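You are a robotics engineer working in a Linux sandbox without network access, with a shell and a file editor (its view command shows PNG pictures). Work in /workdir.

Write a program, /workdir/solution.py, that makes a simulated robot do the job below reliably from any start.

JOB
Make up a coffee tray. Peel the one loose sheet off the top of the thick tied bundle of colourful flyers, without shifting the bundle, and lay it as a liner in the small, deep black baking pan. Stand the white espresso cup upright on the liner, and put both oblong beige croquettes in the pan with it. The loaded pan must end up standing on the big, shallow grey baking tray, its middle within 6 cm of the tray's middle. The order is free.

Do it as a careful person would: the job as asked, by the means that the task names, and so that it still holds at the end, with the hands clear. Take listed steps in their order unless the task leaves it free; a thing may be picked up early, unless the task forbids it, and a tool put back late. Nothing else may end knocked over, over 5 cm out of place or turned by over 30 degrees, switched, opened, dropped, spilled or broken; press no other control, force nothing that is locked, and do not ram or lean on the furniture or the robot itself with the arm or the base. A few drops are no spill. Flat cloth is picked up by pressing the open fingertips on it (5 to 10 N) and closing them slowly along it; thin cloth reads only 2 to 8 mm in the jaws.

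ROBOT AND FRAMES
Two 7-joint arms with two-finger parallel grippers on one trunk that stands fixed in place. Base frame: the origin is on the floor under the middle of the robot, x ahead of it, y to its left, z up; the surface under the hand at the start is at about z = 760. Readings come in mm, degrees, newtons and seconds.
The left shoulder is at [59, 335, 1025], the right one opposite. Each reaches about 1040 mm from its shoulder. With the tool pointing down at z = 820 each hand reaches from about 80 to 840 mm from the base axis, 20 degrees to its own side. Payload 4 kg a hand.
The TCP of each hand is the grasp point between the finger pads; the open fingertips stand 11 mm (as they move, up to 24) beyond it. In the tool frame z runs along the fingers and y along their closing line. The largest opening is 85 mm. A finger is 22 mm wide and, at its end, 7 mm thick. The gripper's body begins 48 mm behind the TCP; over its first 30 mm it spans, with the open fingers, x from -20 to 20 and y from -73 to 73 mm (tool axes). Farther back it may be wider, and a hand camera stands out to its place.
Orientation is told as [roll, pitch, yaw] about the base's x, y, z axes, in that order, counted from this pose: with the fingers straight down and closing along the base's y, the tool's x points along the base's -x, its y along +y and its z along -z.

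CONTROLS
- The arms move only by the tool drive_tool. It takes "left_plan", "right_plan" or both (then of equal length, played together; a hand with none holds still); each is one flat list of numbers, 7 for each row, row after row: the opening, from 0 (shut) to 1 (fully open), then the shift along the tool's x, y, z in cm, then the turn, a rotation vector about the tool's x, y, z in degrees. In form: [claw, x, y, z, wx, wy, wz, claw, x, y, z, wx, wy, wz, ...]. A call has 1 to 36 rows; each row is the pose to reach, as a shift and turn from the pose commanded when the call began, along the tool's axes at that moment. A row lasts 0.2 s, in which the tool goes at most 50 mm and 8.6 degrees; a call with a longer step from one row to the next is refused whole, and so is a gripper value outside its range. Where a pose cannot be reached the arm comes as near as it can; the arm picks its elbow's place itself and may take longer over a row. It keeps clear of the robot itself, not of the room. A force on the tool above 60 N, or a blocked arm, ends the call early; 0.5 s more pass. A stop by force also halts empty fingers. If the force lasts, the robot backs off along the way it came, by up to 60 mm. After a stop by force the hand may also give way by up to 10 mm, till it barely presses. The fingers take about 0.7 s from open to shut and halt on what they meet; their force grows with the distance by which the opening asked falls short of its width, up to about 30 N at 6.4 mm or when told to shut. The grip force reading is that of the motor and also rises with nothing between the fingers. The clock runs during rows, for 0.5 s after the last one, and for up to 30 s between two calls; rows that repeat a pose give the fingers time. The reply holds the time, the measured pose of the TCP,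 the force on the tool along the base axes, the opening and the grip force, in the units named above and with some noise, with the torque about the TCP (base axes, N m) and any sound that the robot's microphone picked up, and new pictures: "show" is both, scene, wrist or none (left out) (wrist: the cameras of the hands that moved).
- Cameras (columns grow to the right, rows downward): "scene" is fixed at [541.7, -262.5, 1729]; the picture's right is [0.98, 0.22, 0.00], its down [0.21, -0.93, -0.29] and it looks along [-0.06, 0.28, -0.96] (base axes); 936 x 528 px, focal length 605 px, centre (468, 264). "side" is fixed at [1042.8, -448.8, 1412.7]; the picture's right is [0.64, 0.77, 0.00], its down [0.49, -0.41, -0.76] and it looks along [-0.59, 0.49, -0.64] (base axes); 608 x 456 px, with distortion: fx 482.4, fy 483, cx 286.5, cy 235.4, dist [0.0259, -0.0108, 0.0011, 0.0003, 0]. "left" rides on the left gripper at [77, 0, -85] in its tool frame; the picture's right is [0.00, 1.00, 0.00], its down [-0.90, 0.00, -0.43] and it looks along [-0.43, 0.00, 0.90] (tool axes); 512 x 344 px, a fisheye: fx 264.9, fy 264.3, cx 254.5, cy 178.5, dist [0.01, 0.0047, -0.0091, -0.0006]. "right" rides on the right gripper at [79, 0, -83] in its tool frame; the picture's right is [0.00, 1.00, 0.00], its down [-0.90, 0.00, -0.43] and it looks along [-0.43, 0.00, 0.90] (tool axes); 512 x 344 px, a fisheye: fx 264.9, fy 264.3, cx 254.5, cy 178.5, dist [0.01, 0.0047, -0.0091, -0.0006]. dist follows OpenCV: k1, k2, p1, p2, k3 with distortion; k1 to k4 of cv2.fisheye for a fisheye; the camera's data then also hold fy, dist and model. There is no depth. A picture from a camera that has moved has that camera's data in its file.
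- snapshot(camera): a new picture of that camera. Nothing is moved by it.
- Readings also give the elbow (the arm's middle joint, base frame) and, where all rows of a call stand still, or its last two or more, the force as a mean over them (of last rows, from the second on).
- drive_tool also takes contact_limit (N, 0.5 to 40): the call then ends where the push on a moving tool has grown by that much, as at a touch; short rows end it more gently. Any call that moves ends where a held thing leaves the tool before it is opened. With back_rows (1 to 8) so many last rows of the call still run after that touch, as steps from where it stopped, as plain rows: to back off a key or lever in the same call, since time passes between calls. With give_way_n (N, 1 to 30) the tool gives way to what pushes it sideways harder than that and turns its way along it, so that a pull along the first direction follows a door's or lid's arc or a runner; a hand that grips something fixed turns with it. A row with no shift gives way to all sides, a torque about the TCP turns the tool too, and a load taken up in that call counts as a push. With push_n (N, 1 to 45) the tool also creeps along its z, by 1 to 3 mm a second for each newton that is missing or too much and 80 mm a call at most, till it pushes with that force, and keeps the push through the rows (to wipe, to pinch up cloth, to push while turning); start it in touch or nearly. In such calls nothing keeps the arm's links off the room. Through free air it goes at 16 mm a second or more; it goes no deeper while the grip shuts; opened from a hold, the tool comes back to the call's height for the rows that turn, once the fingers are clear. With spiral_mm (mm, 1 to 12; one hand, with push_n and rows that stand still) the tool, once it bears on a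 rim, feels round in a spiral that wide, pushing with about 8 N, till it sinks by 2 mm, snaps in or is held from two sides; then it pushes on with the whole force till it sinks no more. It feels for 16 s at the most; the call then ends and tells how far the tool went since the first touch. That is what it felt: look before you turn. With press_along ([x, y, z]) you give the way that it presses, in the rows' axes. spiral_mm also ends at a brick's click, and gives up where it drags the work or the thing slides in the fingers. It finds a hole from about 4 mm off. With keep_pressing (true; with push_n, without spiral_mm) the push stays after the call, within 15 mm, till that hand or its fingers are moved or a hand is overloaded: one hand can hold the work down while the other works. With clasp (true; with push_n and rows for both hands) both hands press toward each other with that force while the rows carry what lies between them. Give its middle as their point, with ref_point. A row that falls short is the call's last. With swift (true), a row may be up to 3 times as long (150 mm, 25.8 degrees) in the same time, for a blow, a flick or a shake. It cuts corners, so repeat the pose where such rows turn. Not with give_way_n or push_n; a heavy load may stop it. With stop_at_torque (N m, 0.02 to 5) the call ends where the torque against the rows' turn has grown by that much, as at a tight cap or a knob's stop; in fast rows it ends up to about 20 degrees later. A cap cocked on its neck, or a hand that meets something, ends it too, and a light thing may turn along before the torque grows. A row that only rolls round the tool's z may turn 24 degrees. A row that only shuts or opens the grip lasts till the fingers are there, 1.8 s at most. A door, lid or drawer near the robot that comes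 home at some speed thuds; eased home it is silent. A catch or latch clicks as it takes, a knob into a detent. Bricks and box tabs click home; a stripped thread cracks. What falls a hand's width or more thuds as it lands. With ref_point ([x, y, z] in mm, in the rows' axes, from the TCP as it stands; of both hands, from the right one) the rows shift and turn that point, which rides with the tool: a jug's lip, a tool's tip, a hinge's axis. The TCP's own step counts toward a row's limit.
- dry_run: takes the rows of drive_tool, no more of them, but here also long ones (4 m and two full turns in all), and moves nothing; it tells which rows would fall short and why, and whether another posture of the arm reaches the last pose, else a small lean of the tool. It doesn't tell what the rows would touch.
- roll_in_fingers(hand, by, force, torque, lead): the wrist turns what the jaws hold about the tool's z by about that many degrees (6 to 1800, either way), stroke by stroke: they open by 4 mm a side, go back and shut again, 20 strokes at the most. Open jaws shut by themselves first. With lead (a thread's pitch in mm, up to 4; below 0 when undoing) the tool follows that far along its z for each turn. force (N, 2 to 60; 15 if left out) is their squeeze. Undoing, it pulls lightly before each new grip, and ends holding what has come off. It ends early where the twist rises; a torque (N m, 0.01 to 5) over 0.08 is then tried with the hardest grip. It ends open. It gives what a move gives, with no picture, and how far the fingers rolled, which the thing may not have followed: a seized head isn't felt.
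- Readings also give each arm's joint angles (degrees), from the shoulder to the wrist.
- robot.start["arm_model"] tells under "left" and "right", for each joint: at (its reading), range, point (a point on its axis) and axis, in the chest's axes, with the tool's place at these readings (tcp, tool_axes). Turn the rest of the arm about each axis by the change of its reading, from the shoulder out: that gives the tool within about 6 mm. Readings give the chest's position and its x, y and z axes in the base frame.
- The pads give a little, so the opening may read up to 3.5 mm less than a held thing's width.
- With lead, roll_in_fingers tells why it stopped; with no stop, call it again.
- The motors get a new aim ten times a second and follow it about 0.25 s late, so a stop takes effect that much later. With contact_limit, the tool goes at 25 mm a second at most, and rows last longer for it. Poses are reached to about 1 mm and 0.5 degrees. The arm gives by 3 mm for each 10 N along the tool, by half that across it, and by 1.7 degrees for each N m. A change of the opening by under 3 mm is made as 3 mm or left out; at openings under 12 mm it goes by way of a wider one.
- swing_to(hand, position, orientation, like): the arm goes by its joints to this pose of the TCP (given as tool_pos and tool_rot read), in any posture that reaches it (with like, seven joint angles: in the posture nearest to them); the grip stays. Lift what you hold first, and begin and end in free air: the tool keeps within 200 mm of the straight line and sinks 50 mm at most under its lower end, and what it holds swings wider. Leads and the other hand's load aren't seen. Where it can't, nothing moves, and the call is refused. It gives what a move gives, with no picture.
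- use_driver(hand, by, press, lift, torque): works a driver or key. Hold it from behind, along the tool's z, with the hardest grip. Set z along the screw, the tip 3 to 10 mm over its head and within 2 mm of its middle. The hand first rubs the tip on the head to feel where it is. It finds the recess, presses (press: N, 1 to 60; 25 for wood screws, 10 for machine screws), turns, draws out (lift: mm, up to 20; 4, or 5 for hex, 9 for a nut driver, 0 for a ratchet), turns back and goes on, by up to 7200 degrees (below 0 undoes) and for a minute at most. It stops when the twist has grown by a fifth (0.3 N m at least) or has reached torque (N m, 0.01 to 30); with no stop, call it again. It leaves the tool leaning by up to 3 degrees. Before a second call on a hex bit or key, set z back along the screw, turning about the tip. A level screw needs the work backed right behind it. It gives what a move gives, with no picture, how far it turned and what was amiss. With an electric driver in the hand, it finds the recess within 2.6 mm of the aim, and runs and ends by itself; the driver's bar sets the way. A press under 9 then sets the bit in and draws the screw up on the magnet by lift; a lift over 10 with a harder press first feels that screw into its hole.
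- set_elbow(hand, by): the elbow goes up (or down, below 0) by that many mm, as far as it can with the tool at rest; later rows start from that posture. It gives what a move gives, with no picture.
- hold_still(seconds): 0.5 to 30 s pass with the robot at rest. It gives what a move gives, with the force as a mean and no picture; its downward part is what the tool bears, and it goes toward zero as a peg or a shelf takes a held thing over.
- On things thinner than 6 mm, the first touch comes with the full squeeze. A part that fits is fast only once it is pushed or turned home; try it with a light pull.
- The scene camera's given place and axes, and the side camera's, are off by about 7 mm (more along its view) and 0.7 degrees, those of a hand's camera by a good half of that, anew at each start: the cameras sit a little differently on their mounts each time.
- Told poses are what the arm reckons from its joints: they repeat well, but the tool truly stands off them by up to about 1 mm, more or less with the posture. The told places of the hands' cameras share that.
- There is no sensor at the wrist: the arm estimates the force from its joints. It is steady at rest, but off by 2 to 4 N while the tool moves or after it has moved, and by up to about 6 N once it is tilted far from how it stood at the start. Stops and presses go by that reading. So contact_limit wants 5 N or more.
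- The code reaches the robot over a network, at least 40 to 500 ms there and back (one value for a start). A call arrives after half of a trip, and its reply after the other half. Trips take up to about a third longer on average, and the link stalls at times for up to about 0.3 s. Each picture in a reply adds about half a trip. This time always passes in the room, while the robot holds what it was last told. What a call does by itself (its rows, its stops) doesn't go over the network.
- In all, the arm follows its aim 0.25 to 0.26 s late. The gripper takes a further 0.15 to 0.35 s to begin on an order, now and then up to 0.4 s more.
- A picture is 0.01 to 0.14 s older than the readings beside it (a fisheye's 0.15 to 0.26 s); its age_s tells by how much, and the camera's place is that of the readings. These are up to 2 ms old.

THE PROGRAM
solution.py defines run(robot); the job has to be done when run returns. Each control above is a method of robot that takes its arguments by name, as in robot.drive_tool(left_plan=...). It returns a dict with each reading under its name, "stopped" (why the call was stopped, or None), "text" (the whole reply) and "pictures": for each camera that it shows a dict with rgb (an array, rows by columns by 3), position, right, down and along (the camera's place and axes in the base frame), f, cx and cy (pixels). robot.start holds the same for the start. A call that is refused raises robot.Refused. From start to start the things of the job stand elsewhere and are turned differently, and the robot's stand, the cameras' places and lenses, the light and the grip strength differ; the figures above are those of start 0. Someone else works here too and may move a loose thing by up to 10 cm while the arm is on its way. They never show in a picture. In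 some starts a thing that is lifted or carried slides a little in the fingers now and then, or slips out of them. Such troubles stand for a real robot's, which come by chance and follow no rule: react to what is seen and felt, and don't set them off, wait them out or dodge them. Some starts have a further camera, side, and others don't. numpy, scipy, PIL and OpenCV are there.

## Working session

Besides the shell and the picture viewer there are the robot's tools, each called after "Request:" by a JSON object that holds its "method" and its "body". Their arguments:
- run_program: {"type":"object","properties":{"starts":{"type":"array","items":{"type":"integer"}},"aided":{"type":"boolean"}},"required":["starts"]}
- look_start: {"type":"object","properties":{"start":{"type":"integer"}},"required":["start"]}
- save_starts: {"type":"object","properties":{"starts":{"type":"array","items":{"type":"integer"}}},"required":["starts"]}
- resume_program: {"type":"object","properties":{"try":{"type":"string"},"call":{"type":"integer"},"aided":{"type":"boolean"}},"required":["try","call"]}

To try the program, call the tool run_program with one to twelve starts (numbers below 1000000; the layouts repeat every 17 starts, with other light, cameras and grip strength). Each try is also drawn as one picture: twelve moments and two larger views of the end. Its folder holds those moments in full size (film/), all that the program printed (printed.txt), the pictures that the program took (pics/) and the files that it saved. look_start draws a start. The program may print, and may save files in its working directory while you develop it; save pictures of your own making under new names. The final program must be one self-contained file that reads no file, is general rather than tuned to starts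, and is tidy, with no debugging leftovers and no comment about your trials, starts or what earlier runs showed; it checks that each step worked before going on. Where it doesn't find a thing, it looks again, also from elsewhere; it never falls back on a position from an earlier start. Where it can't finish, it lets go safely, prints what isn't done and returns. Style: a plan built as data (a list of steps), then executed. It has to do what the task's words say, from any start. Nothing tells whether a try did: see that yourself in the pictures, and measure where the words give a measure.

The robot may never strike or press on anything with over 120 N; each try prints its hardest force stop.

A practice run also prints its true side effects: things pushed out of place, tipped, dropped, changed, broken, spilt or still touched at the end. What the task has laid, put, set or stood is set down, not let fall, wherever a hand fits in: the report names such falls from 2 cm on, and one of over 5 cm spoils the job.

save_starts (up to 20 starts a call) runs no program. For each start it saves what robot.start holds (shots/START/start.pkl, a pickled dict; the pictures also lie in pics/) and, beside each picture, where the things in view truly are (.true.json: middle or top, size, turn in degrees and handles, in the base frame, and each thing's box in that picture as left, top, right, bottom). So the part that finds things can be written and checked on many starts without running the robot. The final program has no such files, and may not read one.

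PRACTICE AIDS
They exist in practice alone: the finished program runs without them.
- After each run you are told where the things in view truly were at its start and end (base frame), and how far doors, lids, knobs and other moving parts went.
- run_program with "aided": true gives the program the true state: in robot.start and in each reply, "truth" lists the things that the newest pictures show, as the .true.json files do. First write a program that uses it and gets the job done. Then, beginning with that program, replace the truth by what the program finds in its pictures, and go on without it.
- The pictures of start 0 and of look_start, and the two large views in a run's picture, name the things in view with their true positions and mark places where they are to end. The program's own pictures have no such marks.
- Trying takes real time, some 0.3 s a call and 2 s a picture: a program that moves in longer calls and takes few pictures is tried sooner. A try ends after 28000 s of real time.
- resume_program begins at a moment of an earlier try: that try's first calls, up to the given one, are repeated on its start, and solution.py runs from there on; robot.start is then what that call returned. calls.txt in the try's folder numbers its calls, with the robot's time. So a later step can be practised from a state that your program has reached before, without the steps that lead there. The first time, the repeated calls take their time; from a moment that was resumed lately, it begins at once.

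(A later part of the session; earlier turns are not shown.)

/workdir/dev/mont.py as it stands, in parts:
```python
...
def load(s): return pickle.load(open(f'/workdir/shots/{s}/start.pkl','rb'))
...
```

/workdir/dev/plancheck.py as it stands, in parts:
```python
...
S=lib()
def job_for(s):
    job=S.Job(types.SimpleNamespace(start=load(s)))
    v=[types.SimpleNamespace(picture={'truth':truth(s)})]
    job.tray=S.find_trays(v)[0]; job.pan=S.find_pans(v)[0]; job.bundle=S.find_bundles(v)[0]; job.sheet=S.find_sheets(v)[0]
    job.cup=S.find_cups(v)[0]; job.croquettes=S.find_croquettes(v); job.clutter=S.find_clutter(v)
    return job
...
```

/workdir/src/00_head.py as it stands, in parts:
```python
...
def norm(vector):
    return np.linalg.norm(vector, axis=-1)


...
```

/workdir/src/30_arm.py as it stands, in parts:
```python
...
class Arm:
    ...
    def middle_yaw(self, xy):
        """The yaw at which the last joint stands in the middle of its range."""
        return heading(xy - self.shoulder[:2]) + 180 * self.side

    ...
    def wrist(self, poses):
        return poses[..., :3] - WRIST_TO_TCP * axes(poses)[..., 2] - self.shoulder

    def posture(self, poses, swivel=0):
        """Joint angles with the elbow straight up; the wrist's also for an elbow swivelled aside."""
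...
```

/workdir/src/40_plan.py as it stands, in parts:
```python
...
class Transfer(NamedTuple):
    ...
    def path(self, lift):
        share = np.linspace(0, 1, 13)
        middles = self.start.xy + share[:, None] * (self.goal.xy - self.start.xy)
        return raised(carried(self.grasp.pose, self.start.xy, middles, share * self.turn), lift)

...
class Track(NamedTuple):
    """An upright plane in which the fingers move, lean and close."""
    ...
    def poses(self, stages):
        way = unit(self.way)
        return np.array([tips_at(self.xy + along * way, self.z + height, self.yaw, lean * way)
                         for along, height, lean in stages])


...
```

```bash
cd /workdir && cat src/40_plan.py
```

```text
# ---------------------------------------------------------------- choosing grasps

class Obstacles:
    """Upright blocks, and a map of other things whose height is not known."""
    CLUTTER_HEIGHTS = (30.0, 75.0)

    def __init__(self, clutter):
        self.blocks, self.clutter = [], clutter

    def add(self, thing, size, hollow=False):
        self.blocks.append((thing, size, hollow))

    def add_handle(self, cup):
        size = Size(HANDLE_REACH - CUP.corner, 12, CUP.height, 3)
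        self.add(replace(cup, xy=cup.world([HANDLE_REACH - size.length / 2, 0])), size)

    def clearance(self, points):
        """The least distance of each set of points from the blocks."""
        least = np.full(points.shape[:-2], 100.0)
        for thing, size, hollow in self.blocks:
            aside = thing.outside(points[..., :2], size)
            if hollow:
                aside = np.abs(aside + METAL / 2) - METAL / 2
            least = np.minimum(least, self._distance(aside, points[..., 2] - thing.z - size.height))
        return least

    def clutter_clearance(self, points, height):
        return self._distance(self.clutter(points[..., :2]), points[..., 2] - TABLE - height)

    def cost(self, points):
        low, high = (self.clutter_clearance(points, height) for height in self.CLUTTER_HEIGHTS)
        return crowding(self.clearance(points)) + 0.5 * crowding(low) + 0.6 * np.maximum(8 - high, 0)

    @staticmethod
    def _distance(aside, above):
        apart = np.hypot(np.maximum(aside, 0), np.maximum(above, 0))
        return (apart + np.minimum(np.maximum(aside, above), 0)).min(-1)


def crowding(clearance):
    return 1.0 * np.maximum(14 - clearance, 0) + 12.0 * np.maximum(4 - clearance, 0)


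def gripper_points(opening):
    """Points on the fingers, their links, the gripper's body and the camera, in the tool's frame."""
    half, tip = opening / 2, finger_length(opening)
    profile = [(11, half, 0), (11, half + 8, 0), (11, half + 8, 10), (11, half + 8, 20),
               (11, half + 8, 30), (13, half + 16, 38), (13, half + 29, 45), (13, half + 32, 52),
               (19, half + 5, 42), (19, half + 12, 48), (14, half / 2 + 49, 70), (14, 68, 92),
               (38, 20, 90), (38, 38, 120), (46, 46, 170)]
    points = [(x * sx, y * sy, tip - back) for x, y, back in profile for sx in (-1, 0, 1) for sy in (-1, 1)]
    points += product((60, 82, 104), (-24, 0, 24), (-66, -105))
    points += product((-75, -55), (-30, 30), (-85, -125))
    return np.array(points, float)


def placed(points, poses):
    return poses[..., None, :3] + points @ np.swapaxes(axes(poses), -1, -2)


class Grasp(NamedTuple):
    arm: Arm
    pose: np.ndarray
    opening: float
    held_yaw: float     # the thing's heading once the fingers have closed on it
    cost: float


class Spots(NamedTuple):
    """Where a thing may be set down: rows of middles, headings and costs, on one floor."""
    xy: np.ndarray
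    yaw: np.ndarray
    cost: np.ndarray
    z: float


class Transfer(NamedTuple):
    grasp: Grasp
    start: Thing
    goal: Thing
    turn: float

    def path(self, lift):
        share = np.linspace(0, 1, 13)
        middles = self.start.xy + share[:, None] * (self.goal.xy - self.start.xy)
        return raised(carried(self.grasp.pose, self.start.xy, middles, share * self.turn), lift)

    @property
    def release(self):
        return self.path(self.goal.z - self.start.z)[-1]

    def starting_at(self, thing, symmetry):
        """The same transfer, for a thing that lies a little differently."""
        turn = wrap(thing.yaw - self.start.yaw, symmetry)
        grasp = self.grasp._replace(pose=carried(self.grasp.pose, self.start.xy, thing.xy, turn),
                                    held_yaw=self.grasp.held_yaw + turn)
        return Transfer(grasp, replace(thing, yaw=self.start.yaw + turn), self.goal, self.turn - turn)


def both_ways(arm, xy, yaw):
    return [arm.unwrapped(yaw + flip, xy) for flip in (0, 180)]


def pan_grasps(arm, pan):
    """One finger inside a wall and one outside, at the wall's middle."""
    for wall, pitch in product((0, 90, 180, 270), (0, -10, 10, -20, 20)):
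        lever = PAN[wall // 90 % 2] / 2 - METAL / 2
        xy = pan.xy + lever * unit(pan.yaw + wall)
        for yaw in both_ways(arm, xy, pan.yaw + wall + 90):
            pose = tips_at(xy, pan.z + 14 + abs(pitch) / 10, yaw, pitch * unit(yaw))
            pose[:2] += 13 * np.tan(np.radians(pitch)) * unit(yaw)
            yield Grasp(arm, pose, 32, pan.yaw, abs(pitch) * 0.7 + lever / 3)


def cup_grasps(arm, cup):
    """Across the body, beside the handle, leaning only about the closing line."""
    for skew, pitch in product(range(-45, 46, 15), range(-32, 33, 4)):
        for yaw in both_ways(arm, cup.xy, cup.yaw + skew):
            on_tool = [0, 0, finger_length(CUP.width) - 14]
            pose = pose_with([*cup.xy, cup.z + 30], on_tool, yaw, pitch * unit(yaw))
            yield Grasp(arm, pose, CUP.width + 20, cup.yaw, abs(pitch) * 0.5 + abs(skew) * 0.06)


def croquette_grasps(arm, croquette):
    """Across the middle, with the fingertips as low as the surface allows."""
    middle = CROQUETTE.height / 2
    for skew, pitch, roll in product((0, -15, 15), range(-40, 41, 5), (0, -6, 6, -12, 12)):
        opening = CROQUETTE.width + 13 + abs(skew) * 0.4
        sideways = np.clip(0.2 * pitch, -6, 6)
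        droop = ((11 - abs(sideways)) * np.sin(np.radians(abs(pitch)))
                 + (opening / 2 + 8) * np.sin(np.radians(abs(roll))))
        depth = (middle - 2.5 - droop) / np.cos(np.radians(np.hypot(pitch, roll)))
        if depth < 3.5:
            continue
        cost = abs(pitch) * 0.3 + abs(roll) * 0.8 + abs(skew) * 0.5 + 1.5 * max(0, 7 - depth)
        for yaw in both_ways(arm, croquette.xy, croquette.yaw + skew):
            on_tool = [sideways, 0, finger_length(CROQUETTE.width) - depth]
            pose = pose_with([*croquette.xy, croquette.z + middle], on_tool, yaw, turned([pitch, roll], yaw))
            yield Grasp(arm, pose, opening, croquette.yaw + skew, cost)


def spots_in_pan(pan, wishes, footprint, obstacles, yaws):
    """Spots near the wished ones, dearer where the thing's footprint comes close to something."""
    offsets = np.array(list(product(range(-60, 61, 10), range(-50, 51, 10))), float)
    astray = norm(offsets[:, None] - np.array(wishes)).min(1)
    xy = np.repeat(pan.world(offsets), len(yaws), 0)
    yaw = np.tile(pan.yaw + yaws, len(offsets))
    points = at_height(xy[:, None] + turned(footprint, yaw[:, None]), pan.z + 15)
    room = np.minimum(obstacles.clearance(points), -METAL - pan.outside(points[..., :2], PAN).max(1))
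    cost = np.repeat(0.4 * astray, len(yaws)) + crowding(room)
    best = np.concatenate([rows[np.argsort(cost[rows])[:8]] for rows in np.arange(len(xy)).reshape(-1, len(yaws)).T])
    return Spots(xy[best], yaw[best], cost[best], pan.z + METAL)


def best_transfer(thing, grasps, spots, obstacles, release_opening):
    """The cheapest pair of a grasp and a spot between which the arm can carry the thing level."""
    ranked = []
    for grasp in grasps:
        if grasp.arm.reaches(np.array([grasp.pose, raised(grasp.pose, HOVER)])).all():
            cost = (grasp.cost + obstacles.cost(placed(gripper_points(grasp.opening), grasp.pose))
                    + 0.02 * norm(thing.xy - grasp.arm.shoulder[:2]))
            ranked.append(grasp._replace(cost=cost))
    fingers = gripper_points(release_opening)
    best, lowest = None, np.inf
    for grasp in sorted(ranked, key=lambda g: g.cost):
        if grasp.cost + spots.cost.min() >= lowest:
            break
        arm = grasp.arm
        turns = arm.unwrapped(grasp.pose[3] + spots.yaw - grasp.held_yaw, spots.xy) - grasp.pose[3]
        poses = raised(carried(grasp.pose, thing.xy, spots.xy, turns), spots.z - thing.z)
        usable = np.flatnonzero(arm.reaches(poses) & arm.reaches(raised(poses, HOVER)))
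        if not len(usable):
            continue
        costs = (grasp.cost + spots.cost[usable] + 0.04 * np.abs(turns[usable])
                 + crowding(obstacles.clearance(placed(fingers, poses[usable]))))
        for k, cost in sorted(zip(usable, costs), key=lambda pair: pair[1])[:8]:
            transfer = Transfer(grasp, thing, Thing(spots.xy[k], spots.yaw[k], spots.z), turns[k])
            if cost < lowest and arm.reaches(transfer.path(HOVER)).all():
                best, lowest = transfer, cost
    if best is None:
        raise Setback("no grasp is within reach")
    return best


def carrying_height(transfer, footprint, obstacles):
    """The least lift at which hand and load pass well above everything on their way."""
    grasp, start = transfer.grasp, transfer.start
    load = at_height(start.xy + turned(footprint, grasp.held_yaw), start.z)
    points = np.vstack([(load - grasp.pose[:3]) @ axes(grasp.pose), gripper_points(grasp.opening)])
    for lift in np.arange(35, HOVER, 5):
        swept = placed(points, transfer.path(lift)).reshape(-1, 3)
        if obstacles.clearance(swept) > 22 and obstacles.clutter_clearance(swept, obstacles.CLUTTER_HEIGHTS[1]) > 8:
            return lift
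    return HOVER


def filled(size, spacing):
    """Points that cover a thing's footprint."""
    edge = outline(size, spacing)[0]
    return np.vstack([edge * scale for scale in np.arange(1, 0, -2 * spacing / size.width)])


PAN_FOOTPRINT = filled(PAN, 14)
CROQUETTE_FOOTPRINT = filled(CROQUETTE, 8)
CUP_FOOTPRINT = np.vstack([filled(CUP, 9), list(product(np.linspace(30, HANDLE_REACH, 5), (-5, 5)))])



# ---------------------------------------------------------------- handling the sheet

# A stage is where the fingertips are along a track, their height above it, and their lean.
REACHING_UNDER = [(-25, 60, 62), (-18, -6, 62), (BITE, -6, 62)]
CLOSING = [(BITE, height, 62) for height in np.linspace(-5, 1, 6)]
PEELING = [(BITE + 15, 55, 50), (BITE + 70, 215, 45)]
# The free end is drawn in over the far rim, so that its edge never stubs against the floor.
TRAILING = [(85, 262, 45), (85, 190, 45), (40, 178, 45), (0, 154, 45), (-35, 120, 45),
            (-55, 95, 45), (-85, 95, 45), (-78, 50, 40), (-68, 33, 35)]
LEAVING = [(-108, 93, 35)]
SHEET_OPENING = 36.0


class Track(NamedTuple):
    """An upright plane in which the fingers move, lean and close."""
    xy: np.ndarray
    z: float
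    way: float
    yaw: float

    def poses(self, stages):
        way = unit(self.way)
        return np.array([tips_at(self.xy + along * way, self.z + height, self.yaw, lean * way)
                         for along, height, lean in stages])


class Lining(NamedTuple):
    arm: Arm
    slide: float        # how far the sheet has still to be slid over the edge
    take: Track         # from the end of the sheet, once it has been slid
    lay: Track          # from the middle of the pan


def best_lining(arms, sheet, bundle, pan, obstacles):
    """The hand, the end of the sheet and the way into the pan that leave the most room."""
    slides = np.arange(-80.0, BUNDLE.length)
    options = []
    for arm, inward, along, flip in product(arms, (sheet.yaw, sheet.yaw + 180),
                                            (pan.yaw, pan.yaw + 180), (90, -90)):
        ends = sheet.xy - (SHEET.length / 2 + slides[:, None]) * unit(inward)
        k = np.argmax(bundle.outside(ends, BUNDLE) >= OVERHANG)
        take = Track(ends[k], TABLE + BUNDLE.height, inward, arm.unwrapped(inward + flip, ends[k]))
        lay = Track(pan.xy, pan.z + METAL, along, take.yaw + wrap(along - inward))
        if arm.reaches(np.vstack([take.poses(REACHING_UNDER + PEELING), lay.poses(TRAILING + LEAVING)])).all():
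            crowded = obstacles.cost(placed(gripper_points(SHEET_OPENING), take.poses(REACHING_UNDER))).max()
            cost = crowded + 0.2 * abs(slides[k]) + 0.05 * norm(take.xy - arm.shoulder[:2])
            options.append((cost, Lining(arm, slides[k], take, lay)))
    if not options:
        raise Setback("neither end of the sheet is within reach")
    return min(options, key=lambda option: option[0])[1]
```

```bash
cd /workdir && cat src/50_job.py; cat dev/truthfind.py dev/tail.py dev/build.sh dev/plancheck.py dev/offline.py
```

```text
# ---------------------------------------------------------------- the job

class Kind(NamedTuple):
    name: str
    size: Size
    symmetry: float
    find: Callable
    grasps: Callable
    footprint: np.ndarray
    closing: float
    held_widths: tuple
    release_opening: float


PANS = Kind("pan", PAN, 180, find_pans, pan_grasps, PAN_FOOTPRINT, 0, (1, 9), 22)
CUPS = Kind("cup", CUP, 360, find_cups, cup_grasps, CUP_FOOTPRINT, 0, (44, 57), 67)
# Closing 3 to 4 mm under its width squeezes a croquette with 10 to 15 N; shut jaws crush it.
CROQUETTES = Kind("croquette", CROQUETTE, 180, find_croquettes, croquette_grasps, CROQUETTE_FOOTPRINT,
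                  20, (20, 31), 37)

# Camera x, y, z, yaw and lean for the left hand; the right hand mirrors them.
SURVEY = [(570, 200, 1180, 180, 25), (600, 60, 1130, 90, 0), (600, 400, 1130, 270, 0)]


class Job:
    def __init__(self, robot):
        readings = dict(robot.start)
        self.arms = [Arm(robot, name, readings) for name in ("left", "right")]
        self.tray = self.pan = self.bundle = self.sheet = self.cup = self.clutter = None
        self.croquettes = []

    # ------------------------------------------------------------ looking

    def make_way_for(self, arm):
        for other in self.arms:
            if other is not arm:
                other.travel(other.rest)

    def take_stand(self):
        for arm in self.arms:
            arm.swing(arm.rest)

    def survey(self):
        views = []
        for arm in self.arms:
            self.make_way_for(arm)
            views += [arm.look_from([x, y * arm.side, z], yaw * arm.side, (lean, 0))
                      for x, y, z, yaw, lean in SURVEY]
        self.tray = find_trays(views)[0]
        self.pan = find_pans(views)[0]
        self.bundle = find_bundles(views)[0]
        self.sheet = find_sheets(views)[0]
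        self.cup = find_cups(views)[0]
        self.croquettes = find_croquettes(views)
        self.clutter = find_clutter(views)

    def inspect(self, arm):
        self.make_way_for(arm)
        views = [arm.look_down_on(self.pan.xy, 300, turn) for turn in (-35, 35)]
        self.tray = (find_trays(views) or [self.tray])[0]
        self.pan = (find_pans(views) or [self.pan])[0]
        self.sheet = (find_sheets(views) or [self.sheet])[0]
        self.cup = (find_cups(views) or [self.cup])[0]
        seen = [c for c in find_croquettes(views) if self.in_pan(c)]
        self.croquettes = seen + [c for c in self.croquettes if not self.in_pan(c)][:2 - len(seen)]

    def in_pan(self, thing):
        return self.pan.outside(thing.xy, PAN) < 0

    def obstacles(self, but=None):
        obstacles = Obstacles(self.clutter)
        for thing, size in [(self.tray, TRAY), (self.pan, PAN), (self.bundle, BUNDLE), (self.cup, CUP),
                            *((croquette, CROQUETTE) for croquette in self.croquettes)]:
            if thing is not but:
                obstacles.add(thing, size, hollow=size in (TRAY, PAN))
        if self.cup is not but:
            obstacles.add_handle(self.cup)
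        return obstacles

    # ------------------------------------------------------------ pick and place

    def approach(self, kind, thing, spots, obstacles):
        """Come down to just above a thing, looking on the way and following it if it has moved."""
        for _ in range(5):
            grasps = [grasp for arm in self.arms for grasp in kind.grasps(arm, thing)]
            transfer = best_transfer(thing, grasps, spots, obstacles, kind.release_opening)
            arm = transfer.grasp.arm
            self.make_way_for(arm)
            for height, opening in ((HOVER, FULL_OPENING), (kind.size.height, transfer.grasp.opening)):
                arm.travel(raised(transfer.grasp.pose, height), opening)
                seen = kind.find([arm.look()], thing)
                if not seen:
                    raise Setback(f"the {kind.name} is not where it was")
                moved = (norm(seen[0].xy - thing.xy) > 14
                         or abs(wrap(seen[0].yaw - thing.yaw, kind.symmetry)) > 20)
                thing = seen[0]
                if moved:
                    break
                transfer = transfer.starting_at(thing, kind.symmetry)
            else:
                return transfer
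        raise Setback(f"the {kind.name} does not stay in place")

    @staticmethod
    def confirm_hold(arm, kind):
        least, most = kind.held_widths
        if not (arm.holds and least <= arm.width <= most):
            raise Setback(f"the fingers read {arm.width} mm, which is no hold on the {kind.name}")

    def move(self, kind, thing, spots):
        obstacles = self.obstacles(but=thing)
        transfer = self.approach(kind, thing, spots(obstacles), obstacles)
        grasp, arm = transfer.grasp, transfer.grasp.arm
        arm.travel(raised(grasp.pose, kind.size.height))
        if arm.feel_to(grasp.pose, force=9):
            raise Setback(f"the fingers met something on their way down to the {kind.name}")
        arm.grip(kind.closing, kind.closing)
        self.confirm_hold(arm, kind)
        arm.go(*transfer.path(carrying_height(transfer, kind.footprint, obstacles)), speed=130)
        self.confirm_hold(arm, kind)
        arm.look()
        arm.go(raised(transfer.release, 18), speed=80)
        arm.feel_to(raised(transfer.release, -10))
        arm.grip(kind.release_opening, kind.release_opening)
        arm.go(raised(transfer.release, HOVER), speed=120)
        return arm, transfer.goal

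    def let_go(self):
        """Set down whatever is still held, and take the hands up."""
        for arm in self.arms:
            if arm.holds:
                arm.feel_to(raised(arm.pose, TABLE - arm.pose[2]))
            if arm.opening < FULL_OPENING:
                arm.grip(min(arm.width + 16, FULL_OPENING))
            arm.rise()

    # ------------------------------------------------------------ steps

    def spots_on_tray(self, _obstacles):
        """The pan's long side points away from the robot, as the liner is trailed in that way."""
        yaw = self.tray.yaw + np.arange(0, 360, 90)
        room = (np.array(TRAY[:2] * 2) - PAN.length) / 2 - 22
        xy = self.tray.xy - np.minimum(room, 20)[:, None] * unit(wrap(yaw, 180))
        return Spots(xy, yaw, 2 * np.abs(wrap(yaw - 10, 180)), TABLE + METAL)

    def put_pan_on_tray(self):
        arm, self.pan = self.move(PANS, self.pan, self.spots_on_tray)
        self.inspect(arm)

    def pan_is_on_tray(self):
        return norm(self.pan.xy - self.tray.xy) < 48

    def lining(self):
        return best_lining(self.arms, self.sheet, self.bundle, self.pan, self.obstacles())

    @staticmethod
    def drag(arm, track, start, end):
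        """Press the shut fingertips on the sheet and slide it along the track."""
        above, below, goal = track.poses([(start, 9, 0), (start, -9, 0), (end, 0, 0)])
        arm.travel(raised(above, 30), 0)
        arm.go(above)
        if not arm.feel_to(below, force=5):
            raise Setback("the fingers did not touch the sheet")
        arm.grip(0, 0, push_n=5)
        arm.go(raised(goal, arm.pose[2] - goal[2]), speed=20, push_n=5)
        arm.go(raised(arm.pose, 40))

    def slide_sheet_over_edge(self):
        for _ in range(5):
            arm, slide, take, _ = self.lining()
            self.make_way_for(arm)
            arm.travel(take.poses([(max(slide, 0) + 60, 150, 0)])[0], FULL_OPENING)
            views = [arm.look()]
            self.sheet, self.bundle = find_sheets(views, self.sheet)[0], find_bundles(views, self.bundle)[0]
            lining = self.lining()
            if abs(lining.slide) < 6:
                return lining
            end = OVERHANG + 12 + max(0, -lining.slide)
            self.make_way_for(lining.arm)
            self.drag(lining.arm, lining.take, end + lining.slide, end)
        raise Setback("the sheet does not slide over the edge")

    def lay_liner(self):
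        arm, _, take, lay = self.slide_sheet_over_edge()
        above, beside, under = take.poses(REACHING_UNDER)
        arm.travel(above, SHEET_OPENING)
        arm.go(beside, speed=100)
        arm.go(under, speed=50)
        arm.play(take.poses(CLOSING), np.linspace(30, 0, len(CLOSING)))
        arm.grip(0, 0)
        if not arm.holds:
            raise Setback("the fingers missed the sheet")
        arm.go(*take.poses(PEELING), speed=100)
        arm.go(lay.poses(TRAILING)[0], speed=150)
        arm.look()
        if not arm.holds:
            raise Setback("the sheet has slipped out")
        arm.go(*lay.poses(TRAILING), speed=60)
        arm.look()
        arm.grip(16, 16)
        arm.go(*lay.poses(LEAVING), speed=60)
        self.inspect(arm)

    def liner_is_in_pan(self):
        return self.in_pan(self.sheet)

    def stand_cup(self):
        pan = replace(self.pan, yaw=wrap(self.pan.yaw, 180))
        arm, self.cup = self.move(CUPS, self.cup, lambda obstacles: spots_in_pan(
            pan, [(40, 0)], CUP_FOOTPRINT, obstacles, np.arange(0, 360, 15)))
        self.inspect(arm)

    def cup_is_on_liner(self):
        return self.in_pan(self.cup)

    def put_croquette(self):
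        pan = replace(self.pan, yaw=wrap(self.pan.yaw, 180))
        croquette = next(c for c in self.croquettes if not self.in_pan(c))
        arm, placed_at = self.move(CROQUETTES, croquette, lambda obstacles: spots_in_pan(
            pan, [(-35, 35), (-35, -35)], CROQUETTE_FOOTPRINT, obstacles, np.arange(0, 360, 15)))
        self.croquettes = [placed_at if c is croquette else c for c in self.croquettes]
        self.inspect(arm)

    def one_croquette_is_in_pan(self):
        return sum(map(self.in_pan, self.croquettes)) >= 1

    def both_croquettes_are_in_pan(self):
        return sum(map(self.in_pan, self.croquettes)) >= 2


class Step(NamedTuple):
    aim: str
    act: Callable
    is_done: Callable


PLAN = [
    Step("put the pan on the tray", Job.put_pan_on_tray, Job.pan_is_on_tray),
    Step("lay the loose sheet in the pan", Job.lay_liner, Job.liner_is_in_pan),
    Step("stand the cup on the liner", Job.stand_cup, Job.cup_is_on_liner),
    Step("put the first croquette in the pan", Job.put_croquette, Job.one_croquette_is_in_pan),
    Step("put the second croquette in the pan", Job.put_croquette, Job.both_croquettes_are_in_pan),
]


def run(robot):
    job = Job(robot)
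    job.take_stand()
    job.survey()
    for step in PLAN:
        for _ in range(3):
            if step.is_done(job):
                break
            try:
                step.act(job)
            except Setback as setback:
                print(f"{step.aim}: {setback}")
                job.let_go()
                job.survey()
    job.make_way_for(None)
    for step in PLAN:
        if not step.is_done(job):
            print("not done:", step.aim)


# DEV: truth-based finders
def _seen(views, name):
    out = []
    for v in views[::-1]:
        for t in v.picture.get('truth') or []:
            if t['name'] == name and not any(norm(np.subtract(t['centre'], o['centre'])) < 15 for o in out):
                out.append(t)
    return out
def _sorted(things, near):
    return things if near is None else sorted(things, key=lambda t: norm(t.xy - near.xy))
def _xy(t): return np.array(t['centre'][:2])
def find_trays(views, near=None): return [Thing(_xy(t), t['yaw']) for t in _seen(views, 'baking tray')]
def find_pans(views, near=None): return [Thing(_xy(t), t['yaw'] + 90, t['centre'][2] - 20) for t in _seen(views, 'baking pan')]
def find_bundles(views, near=None): return [Thing(_xy(t), t['yaw']) for t in _seen(views, 'tied bundle of flyers')]
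def find_sheets(views, near=None):
    return [Thing(np.mean(t['own_corners'], 0)[:2], heading(np.subtract(t['own_corners'][3], t['own_corners'][0])), t['centre'][2]) for t in _seen(views, 'coupon flyer')]
def find_cups(views, near=None): return [Thing(_xy(t) - 19 * unit(t['yaw']), t['yaw'], t['centre'][2] - 25) for t in _seen(views, 'espresso cup')]
def find_croquettes(views, near=None):
    return _sorted([Thing(_xy(t), t['yaw'], max(TABLE, t['centre'][2] - 13)) for t in _seen(views, 'croquette')], near)
def find_clutter(views):
    own = ('baking tray', 'baking pan', 'tied bundle of flyers', 'coupon flyer', 'espresso cup', 'croquette')
    blocks = {}
    for v in views:
        for t in v.picture.get('truth') or []:
            if t['name'] not in own and 'size' in t and t['size'][2] > 20:
                blocks[t['name'], tuple(t['centre'])] = (Thing(_xy(t), t['yaw']), Size(*t['size'], 1))
    return lambda xy: np.min([t.outside(xy, s) for t, s in blocks.values()] + [np.full(xy.shape[:-1], 200.)], 0)


# DEV: logging and recording
import pickle as _pickle, sys as _sys, traceback as _tb, time as _time
_LOG = open('log.txt', 'w')
def _log(*a): print(*a, file=_LOG, flush=True)
_OWN = ('baking tray', 'baking pan', 'tied bundle of flyers', 'coupon flyer', 'espresso cup', 'croquette')
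def _where():
    names = [f.name for f in _tb.extract_stack() if not f.name.startswith(('_', '<')) and f.filename == _where.__code__.co_filename]
    return '/'.join(n for n in names if n not in ('run', 'call'))
class _Spy:
    def __init__(s, robot):
        s.r = robot; s.start = robot.start; s.Refused = robot.Refused; s.n = 0; s.rec = []; s.last = robot.start; s.known = []
    def __getattr__(s, name):
        def call(**kw):
            try:
                rep = getattr(s.r, name)(**kw)
            except s.r.Refused as e:
                _log('REFUSED', name, e); raise
            s.n += 1
            if name == 'snapshot':
                h = kw['camera']; p = rep['pictures'][h]; p['truth'] = rep.get('truth')
                meta = {k: v for k, v in p.items() if k != 'rgb'}
                meta.update(n=s.n, hand=h, where=_where(), **{k: s.last.get(h + '_' + k) for k in ('tool_pos', 'tool_rot', 'grip_width')})
                s.rec.append(meta); _pickle.dump((s.start['left_tool_pos'], s.rec), open('rec.pkl', 'wb'))
                new = []
                for t in p['truth'] or []:
                    key = (t['name'], t['centre'], t.get('yaw'), t.get('tilt'))
                    if t['name'] in _OWN and key not in s.known:
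                        s.known.append(key); new.append(key + ((t['own_corners'], t['lies_open']) if 'own_corners' in t else ()))
                _log(s.n, 'PIC', h, _where(), *new)
            elif name != 'dry_run':
                s.last = rep
                h = kw.get('hand') or ('left' if 'left_plan' in kw else 'right')
                r = lambda k: rep[h + '_' + k]
                extra = [l for l in rep['text'].split('\n') if l and not l.startswith(('left_', 'right_', 'chest', 'time', 'right j', 'left j', 'stopped'))]
                _log(s.n, rep['time'], h[0].upper(), _where(), np.round(r('tool_pos')).astype(int).tolist(), np.round(r('tool_rot')).astype(int).tolist(),
                     'F', r('ft_force'), 'w', r('grip_width'), r('gripper_force'), 'j', np.round(r('joint angles')).astype(int).tolist(), (rep['stopped'] or '')[:100], extra or '')
            return rep
        return call
_run = run
def run(robot):
    try:
        _run(_Spy(robot))
    except Exception:
        _log(_tb.format_exc()); print(_tb.format_exc()[-600:])
    _log('cpu', _time.process_time())
#!/bin/bash
# build.sh truth|dev|final
cd /workdir
case $1 in
 truth) cat src/00_head.py src/10_camera.py dev/truthfind.py src/30_arm.py src/40_plan.py src/50_job.py dev/tail.py > solution.py;;
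 dev) cat src/*.py dev/tail.py > solution.py;;
 final) cat src/*.py > solution.py;;
esac
python3 -m py_compile solution.py && wc -l solution.py
import sys, time; sys.path.insert(0,'/workdir/dev')
from offline import *
from dataclasses import replace
S=lib()
def job_for(s):
    job=S.Job(types.SimpleNamespace(start=load(s)))
    v=[types.SimpleNamespace(picture={'truth':truth(s)})]
    job.tray=S.find_trays(v)[0]; job.pan=S.find_pans(v)[0]; job.bundle=S.find_bundles(v)[0]; job.sheet=S.find_sheets(v)[0]
    job.cup=S.find_cups(v)[0]; job.croquettes=S.find_croquettes(v); job.clutter=S.find_clutter(v)
    return job
def plan(job,kind,thing,spots):
    ob=job.obstacles(but=thing)
    t=S.best_transfer(thing,[g for a in job.arms for g in kind.grasps(a,thing)],spots(ob),ob,kind.release_opening)
    g=t.grasp
    txt=f"{kind.name[:3]} {g.arm.name[0]} yaw{g.pose[3]:.0f} lean{S.norm(g.pose[4:]):.0f} turn{t.turn:.0f} clr{ob.clearance(S.placed(S.gripper_points(g.opening),g.pose)):.0f}/{ob.clearance(S.placed(S.gripper_points(kind.release_opening),t.release)):.0f} lift{S.carrying_height(t,kind.footprint,ob):.0f}"
    return t.goal,txt
if __name__=='__main__':
  for s in range(17):
    job=job_for(s); out=[]
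    job.pan,txt=plan(job,S.PANS,job.pan,job.spots_on_tray); out.append(txt)
    try:
        l=job.lining(); ob=job.obstacles(); pts=S.placed(S.gripper_points(36),l.take.poses(S.REACHING_UNDER))
        out.append(f"sheet {l.arm.name[0]} way{l.take.way%360:.0f} yaw{l.take.yaw:.0f}>{l.lay.yaw:.0f} clr{ob.clearance(pts).round()}")
    except S.Setback as e: out.append(str(e))
    pan=replace(job.pan,yaw=S.wrap(job.pan.yaw,180))
    job.cup,txt=plan(job,S.CUPS,job.cup,lambda ob:S.spots_in_pan(pan,[(40,0)],S.CUP_FOOTPRINT,ob,np.arange(0,360,15))); out.append(txt)
    for k in range(len(job.croquettes)):
        job.croquettes[k],txt=plan(job,S.CROQUETTES,job.croquettes[k],lambda ob:S.spots_in_pan(pan,[(-35,35),(-35,-35)],S.CROQUETTE_FOOTPRINT,ob,np.arange(0,360,15))); out.append(txt)
    print(s,' | '.join(out))
import sys, pickle, numpy as np, types
sys.path.insert(0, '/workdir/dev')
from mont import load
from truth import truth
def lib(kind='truth'):
    import glob
    fs = sorted(glob.glob('/workdir/src/*.py'))
    if kind == 'truth': fs = ['/workdir/src/00_head.py', '/workdir/src/10_camera.py', '/workdir/dev/truthfind.py', '/workdir/src/30_arm.py', '/workdir/src/40_plan.py', '/workdir/src/50_job.py']
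    m = types.ModuleType('sol'); sys.modules['sol'] = m
    for f in fs: exec(compile(open(f).read(), f, 'exec'), m.__dict__)
    return m
```

```bash
cd /workdir && for s in 0 2 3 5 7 8; do echo == $s; grep -E "lay_liner/" runs/011_start$s/log.txt | grep -v PIC | grep -v slide_sheet | grep -v inspect | sed -E 's/ F \[[^]]*\]//' | cut -c1-170 | awk 'NR<=3 || NR%3==0' | head -9; done; python3 -c "
import pickle
d=pickle.load(open('shots/0/start.pkl','rb'))
print(d['arm_model'])
"
```

```text
== 0
41 83.3 L lay_liner/make_way_for/travel [400, 470, 1049] [0, 0, -130] w 85.3 0.0 j [-23, 9, 0, 96, 0, 75, -27]  
42 85.9 R lay_liner/travel [456, -321, 985] [0, 0, -174] w 85.3 0.2 j [-7, 16, -11, 100, 4, 64, 1]  
43 86.7 R lay_liner/look/grip [455, -322, 985] [0, 0, -174] w 85.3 0.1 j [-7, 16, -11, 100, 4, 64, 1]  
47 91.2 R lay_liner/grip [456, -320, 841] [0, 0, -174] w 0.0 22.7 j [-5, 29, -8, 113, 7, 39, -2]  
50 97.2 R lay_liner/travel/go [457, -321, 986] [0, 0, -174] w 84.8 0.1 j [-8, 16, -11, 100, 3, 65, 2]  
54 102.9 R lay_liner/travel/go [469, -454, 887] [-62, 0, -175] w 35.1 0.0 j [-50, 60, -14, 74, -29, 95, 53]  
58 109.8 R lay_liner/grip [465, -408, 828] [-62, 0, -175] w 1.6 22.7 j [-48, 63, -15, 82, -30, 84, 57]  
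61 118.4 R lay_liner/look/grip [718, 87, 1046] [-45, 0, 83] w 1.6 23.1 j [64, 54, 53, 51, -12, 53, -132]  
65 127.5 R lay_liner/go [586, 103, 882] [-35, 0, 83] w 15.6 0.0 j [77, 55, 50, 76, -16, 40, -137]  
== 2
41 87.2 L lay_liner/make_way_for/travel [400, 470, 1050] [0, 0, -130] w 84.0 0.0 j [-12, 8, 13, 97, -2, 75, -25]  
42 89.8 R lay_liner/travel [505, -272, 985] [0, 0, -174] w 85.1 0.1 j [-2, 23, -13, 90, 5, 68, -6]  
43 90.6 R lay_liner/look/grip [505, -272, 985] [0, 0, -174] w 85.1 0.0 j [-2, 23, -13, 90, 5, 68, -6]  
47 95.1 R lay_liner/grip [506, -271, 840] [0, 0, -174] w 0.0 30.4 j [1, 34, -10, 102, 8, 44, -9]  
50 101.2 R lay_liner/travel/go [505, -272, 986] [0, 0, -174] w 85.1 0.1 j [-2, 23, -12, 90, 5, 68, -6]  
54 106.4 R lay_liner/travel/go [519, -402, 886] [-62, 0, -174] w 37.7 0.1 j [-46, 62, -21, 71, -28, 90, 45]  
58 113.3 R lay_liner/grip [515, -357, 828] [-62, 0, -174] w 1.5 34.4 j [-43, 65, -22, 79, -29, 79, 49]  
61 121.5 R lay_liner/look/grip [777, 50, 1046] [-45, 0, 90] w 1.5 34.5 j [51, 51, 36, 50, -4, 46, -124]  
65 130.6 R lay_liner/go [642, 52, 882] [-35, 0, 90] w 16.3 0.0 j [62, 49, 36, 81, -7, 28, -128]  
== 3
41 91.0 L lay_liner/make_way_for/travel [401, 472, 1048] [0, 0, -130] w 85.2 0.0 j [-18, 9, 6, 96, -1, 75, -26]  
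42 93.7 R lay_liner/travel [456, -321, 985] [0, 0, -174] w 85.2 0.1 j [-7, 16, -11, 100, 3, 65, 1]  
43 94.5 R lay_liner/look/grip [455, -322, 985] [0, 0, -174] w 85.2 0.1 j [-7, 16, -11, 100, 3, 65, 1]  
47 99.7 R lay_liner/grip [456, -321, 840] [0, 0, -174] w 0.0 29.2 j [-5, 29, -9, 113, 7, 39, -2]  
50 105.9 R lay_liner/travel/go [455, -321, 985] [0, 0, -174] w 85.2 0.0 j [-8, 16, -11, 100, 3, 64, 2]  
54 111.4 R lay_liner/travel/go [469, -453, 887] [-62, 0, -174] w 37.6 0.1 j [-49, 60, -14, 74, -29, 95, 53]  
58 118.5 R lay_liner/grip [465, -406, 828] [-62, 0, -174] w 1.6 31.4 j [-47, 63, -15, 82, -30, 84, 57]  
61 126.9 R lay_liner/look/grip [727, -2, 1045] [-45, 0, 90] w 1.6 31.8 j [62, 44, 52, 71, -18, 37, -111]  
65 136.5 R lay_liner/go [590, 0, 882] [-35, 0, 90] w 16.4 0.0 j [72, 45, 47, 97, -23, 22, -113]  
== 5
41 94.2 L lay_liner/make_way_for/travel [401, 472, 1052] [0, 0, -130] w 84.4 0.1 j [-8, 9, 17, 96, -3, 76, -24]  
42 96.9 R lay_liner/travel [505, -271, 985] [0, 0, -174] w 85.1 0.1 j [-1, 23, -13, 90, 6, 68, -6]  
43 97.8 R lay_liner/look/grip [505, -272, 986] [0, 0, -174] w 85.1 0.1 j [-2, 23, -13, 90, 6, 68, -6]  
47 102.9 R lay_liner/grip [506, -271, 841] [0, 0, -174] w 0.0 29.4 j [0, 34, -10, 103, 8, 44, -9]  
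50 109.2 R lay_liner/travel/go [506, -272, 985] [0, 0, -174] w 85.1 0.0 j [-1, 23, -12, 90, 5, 68, -6]  
54 115.2 R lay_liner/travel/go [519, -403, 888] [-62, 0, -174] w 35.0 0.1 j [-46, 61, -21, 72, -29, 90, 45]  
58 122.3 R lay_liner/grip [513, -356, 828] [-62, 0, -174] w 1.5 37.2 j [-44, 65, -22, 79, -29, 79, 49]  
61 130.9 R lay_liner/look/grip [775, 51, 1046] [-45, 0, 90] w 1.5 37.4 j [50, 50, 32, 50, 1, 46, -126]  
65 140.4 R lay_liner/go [641, 51, 882] [-35, 0, 90] w 16.3 0.0 j [62, 48, 34, 81, -2, 28, -132]  
== 7
41 90.9 L lay_liner/make_way_for/travel [401, 472, 1050] [0, 0, -130] w 85.1 0.0 j [-15, 9, 9, 96, -2, 75, -25]  
42 93.7 R lay_liner/travel [455, -272, 985] [0, 0, -174] w 85.1 0.1 j [-2, 17, -13, 99, 4, 65, -6]  
43 94.6 R lay_liner/look/grip [455, -272, 985] [0, 0, -174] w 85.1 0.0 j [-2, 16, -13, 99, 4, 65, -6]  
47 99.8 R lay_liner/grip [456, -270, 841] [0, 0, -174] w 0.0 16.6 j [1, 29, -10, 112, 8, 40, -10]  
50 106.2 R lay_liner/travel/go [456, -272, 985] [0, 0, -174] w 85.1 0.1 j [-2, 17, -13, 99, 4, 65, -7]  
54 112.6 R lay_liner/travel/go [469, -402, 888] [-62, 0, -174] w 34.8 0.1 j [-48, 56, -16, 83, -31, 88, 53]  
58 120.0 R lay_liner/grip [464, -356, 828] [-62, 0, -174] w 1.5 16.9 j [-45, 61, -17, 89, -32, 77, 57]  
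61 128.7 R lay_liner/look/grip [726, 47, 1047] [-45, 0, 90] w 1.5 16.7 j [63, 48, 52, 64, -18, 42, -116]  
65 138.6 R lay_liner/go [591, 48, 882] [-35, 0, 90] w 15.6 0.1 j [74, 48, 48, 90, -21, 26, -119]  
== 8
41 101.8 L lay_liner/make_way_for/travel [400, 472, 1048] [0, 0, -130] w 84.8 0.1 j [-17, 9, 7, 97, -2, 75, -25]  
42 104.7 R lay_liner/travel [455, -271, 985] [0, 0, -174] w 85.2 0.1 j [-2, 17, -13, 99, 4, 65, -7]  
43 105.9 R lay_liner/look/grip [455, -272, 985] [0, 0, -174] w 85.2 0.1 j [-2, 17, -13, 99, 4, 65, -6]  
47 112.1 R lay_liner/grip [456, -270, 841] [0, 0, -174] w 0.0 28.1 j [1, 29, -10, 112, 8, 39, -10]  
50 119.2 R lay_liner/travel/go [456, -271, 986] [0, 0, -174] w 85.2 0.1 j [-2, 17, -13, 99, 4, 65, -6]  
54 126.7 R lay_liner/travel/go [467, -403, 887] [-62, 0, -175] w 35.2 0.1 j [-48, 56, -16, 83, -31, 87, 53]  
58 134.7 R lay_liner/grip [463, -356, 828] [-62, 0, -175] w 1.6 34.4 j [-45, 61, -17, 90, -32, 76, 57]  
61 144.0 R lay_liner/look/grip [725, 45, 1044] [-45, 0, 90] w 1.6 34.7 j [63, 48, 52, 64, -18, 42, -117]  
65 154.8 R lay_liner/go [589, 48, 882] [-35, 0, 90] w 16.4 0.1 j [74, 48, 47, 91, -20, 26, -120]  
{'left': {'at': [-9.98, 31.82, -48.51, 78.48, 23.65, 80.05, 141.81], 'range': [[-175.0, 175.0], [-126.0, 126.0], [-175.0, 175.0], [2.0, 145.0], [-175.0, 175.0], [-117.0, 117.0], [-175.0, 175.0]], 'point': [[60.0, 330.0, -128.4], [59.1, 335.3, 0.0], [167.2, 360.8, 178.8], [273.2, 375.1, 360.1], [431.3, 243.3, 326.6], [513.2, 178.7, 308.3], [513.1, 178.5, 140.9]], 'axis': [[0.0, 0.0, -1.0], [-0.1732, 0.9849, 0.0], [0.5192, 0.0913, 0.8497], [0.5121, 0.7628, -0.3949], [0.7742, -0.609, -0.1725], [0.6183, 0.7859, 0.0002], [0.0003, 0.0, -1.0]], 'slides': [False, False, False, False, False, False, False], 'tcp': [513.1, 178.6, -1.2], 'tool_axes':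 [[-1.0, 0.0001, -0.0003], [0.0001, 1.0, 0.0], [0.0003, 0.0, -1.0]]}, 'right': {'at': [-8.01, 18.37, -43.95, 87.58, 12.89, 79.25, 143.07], 'range': [[-175.0, 175.0], [-126.0, 126.0], [-175.0, 175.0], [2.0, 145.0], [-175.0, 175.0], [-117.0, 117.0], [-175.0, 175.0]], 'point': [[60.0, -330.0, -128.4], [59.3, -335.3, 0.0], [124.0, -350.9, 199.7], [186.2, -355.0, 400.7], [346.4, -226.9, 363.2], [429.6, -164.3, 343.4], [429.5, -164.3, 175.9]], 'axis': [[0.0, 0.0, 1.0], [0.1393, 0.9903, 0.0], [-0.3122, 0.0439, -0.949], [-0.5519, 0.8047, 0.2188], [-0.7857, -0.5897, 0.1867], [-0.6003, 0.7998, -0.0004], [-0.0001, 0.0004, 1.0]], 'slides': [False, False, False, False, False, False, False], 'tcp': [429.5, -164.3, 33.9], 'tool_axes': [[-1.0, 0.0007, -0.0001], [0.0007, 1.0, -0.0004], [0.0001, -0.0004, -1.0]]}}
```

```bash
cd /workdir && cat > /tmp/t.py <<'E'
import sys; sys.path.insert(0,'dev')
from plancheck import *
job=job_for(0); arm=job.arms[1]
for xy in [(690,100),(740,50),(690,0),(780,100)]:
  lay=S.Track(np.array(xy,float),767,0,-270)
  P=lay.poses(S.TRAILING+S.LEAVING)
  print(xy,'span',S.norm(arm.wrist(P)).round(), 'twist',(P[:,3]-arm.middle_yaw(P[:,:2])).round())
  for sw in (-60,-30,0,30,60):
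    j=arm.posture(P,sw); print(sw,j[:,5].round(),j[:,6].round())
E
python3 /tmp/t.py
```

```text
(690, 100) span [691. 669. 635. 602. 573. 557. 539. 553. 574. 558.] twist [-122. -122. -124. -125. -127. -128. -129. -129. -128. -131.]
-60 [56. 47. 42. 38. 33. 30. 29. 32. 38. 42.] [-117. -115. -112. -110. -109. -109. -109. -105. -104. -106.]
-30 [53. 42. 36. 31. 25. 22. 22. 22. 27. 31.] [-130. -134. -138. -144. -152. -159. -164. -151. -138. -139.]
0 [56. 47. 44. 41. 39. 38. 38. 35. 35. 39.] [-144. -153. -162. -173.  175.  167.  162.  169. -178. -176.]
30 [65. 59. 59. 59. 59. 59. 61. 57. 54. 59.] [-152. -162. -173.  177.  167.  161.  157.  161.  169.  170.]
60 [77. 73. 76. 79. 81. 82. 84. 79. 76. 81.] [-154. -163. -173.  178.  170.  165.  161.  163.  170.  168.]
(740, 50) span [698. 676. 639. 603. 571. 553. 532. 549. 573. 553.] twist [-117. -117. -119. -120. -122. -122. -124. -123. -123. -125.]
-60 [56. 47. 41. 36. 31. 28. 27. 31. 38. 41.] [-111. -108. -103.  -99.  -96.  -93.  -92.  -91.  -93.  -94.]
-30 [52. 41. 34. 27. 21. 17. 16. 17. 24. 28.] [-123. -126. -129. -133. -140. -147. -153. -138. -126. -127.]
0 [54. 45. 40. 36. 33. 32. 33. 30. 31. 35.] [-137. -145. -155. -167.  179.  170.  164.  172. -171. -170.]
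30 [62. 55. 55. 54. 54. 55. 56. 53. 50. 55.] [-145. -155. -167. -178.  171.  165.  160.  165.  175.  175.]
60 [73. 69. 72. 74. 76. 77. 79. 75. 72. 77.] [-148. -157. -167. -177.  175.  169.  165.  168.  175.  174.]
(690, 0) span [633. 609. 571. 535. 502. 483. 462. 479. 503. 484.] twist [-116. -116. -117. -119. -120. -121. -122. -122. -121. -123.]
-60 [47. 39. 36. 32. 28. 25. 25. 29. 34. 38.] [-96. -91. -87. -82. -77. -72. -72. -72. -75. -81.]
-30 [39. 29. 23. 18. 12.  8.  7.  8. 14. 19.] [-119. -121. -124. -130. -141. -156. -169. -134. -115. -121.]
0 [43. 35. 33. 31. 30. 30. 31. 27. 25. 29.] [-145. -155. -167.  179.  164.  153.  148.  154.  171.  178.]
30 [57. 52. 53. 54. 55. 56. 58. 53. 50. 54.] [-158. -169. -179.  171.  160.  153.  149.  153.  162.  164.]
60 [74. 71. 74. 77. 79. 81. 83. 78. 74. 79.] [-161. -169. -177.  174.  166.  160.  156.  159.  165.  164.]
(780, 100) span [756. 737. 700. 665. 634. 616. 596. 613. 636. 615.] twist [-119. -119. -120. -122. -123. -124. -125. -125. -124. -126.]
-60 [72. 67. 51. 44. 37. 34. 32. 36. 43. 46.] [-127. -130. -119. -114. -112. -110. -109. -108. -108. -107.]
-30 [72. 67. 47. 38. 31. 27. 25. 27. 34. 37.] [-127. -130. -132. -135. -141. -146. -150. -140. -132. -132.]
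0 [72. 67. 50. 44. 39. 37. 37. 36. 39. 42.] [-127. -130. -145. -156. -168. -176.  178. -173. -160. -161.]
30 [72. 67. 59. 57. 55. 55. 56. 53. 53. 57.] [-127. -130. -153. -166. -177.  176.  171.  176. -173. -175.]
60 [72. 67. 69. 71. 73. 73. 76. 72. 70. 76.] [-127. -130. -154. -166. -176.  178.  174.  178. -175. -177.]
```

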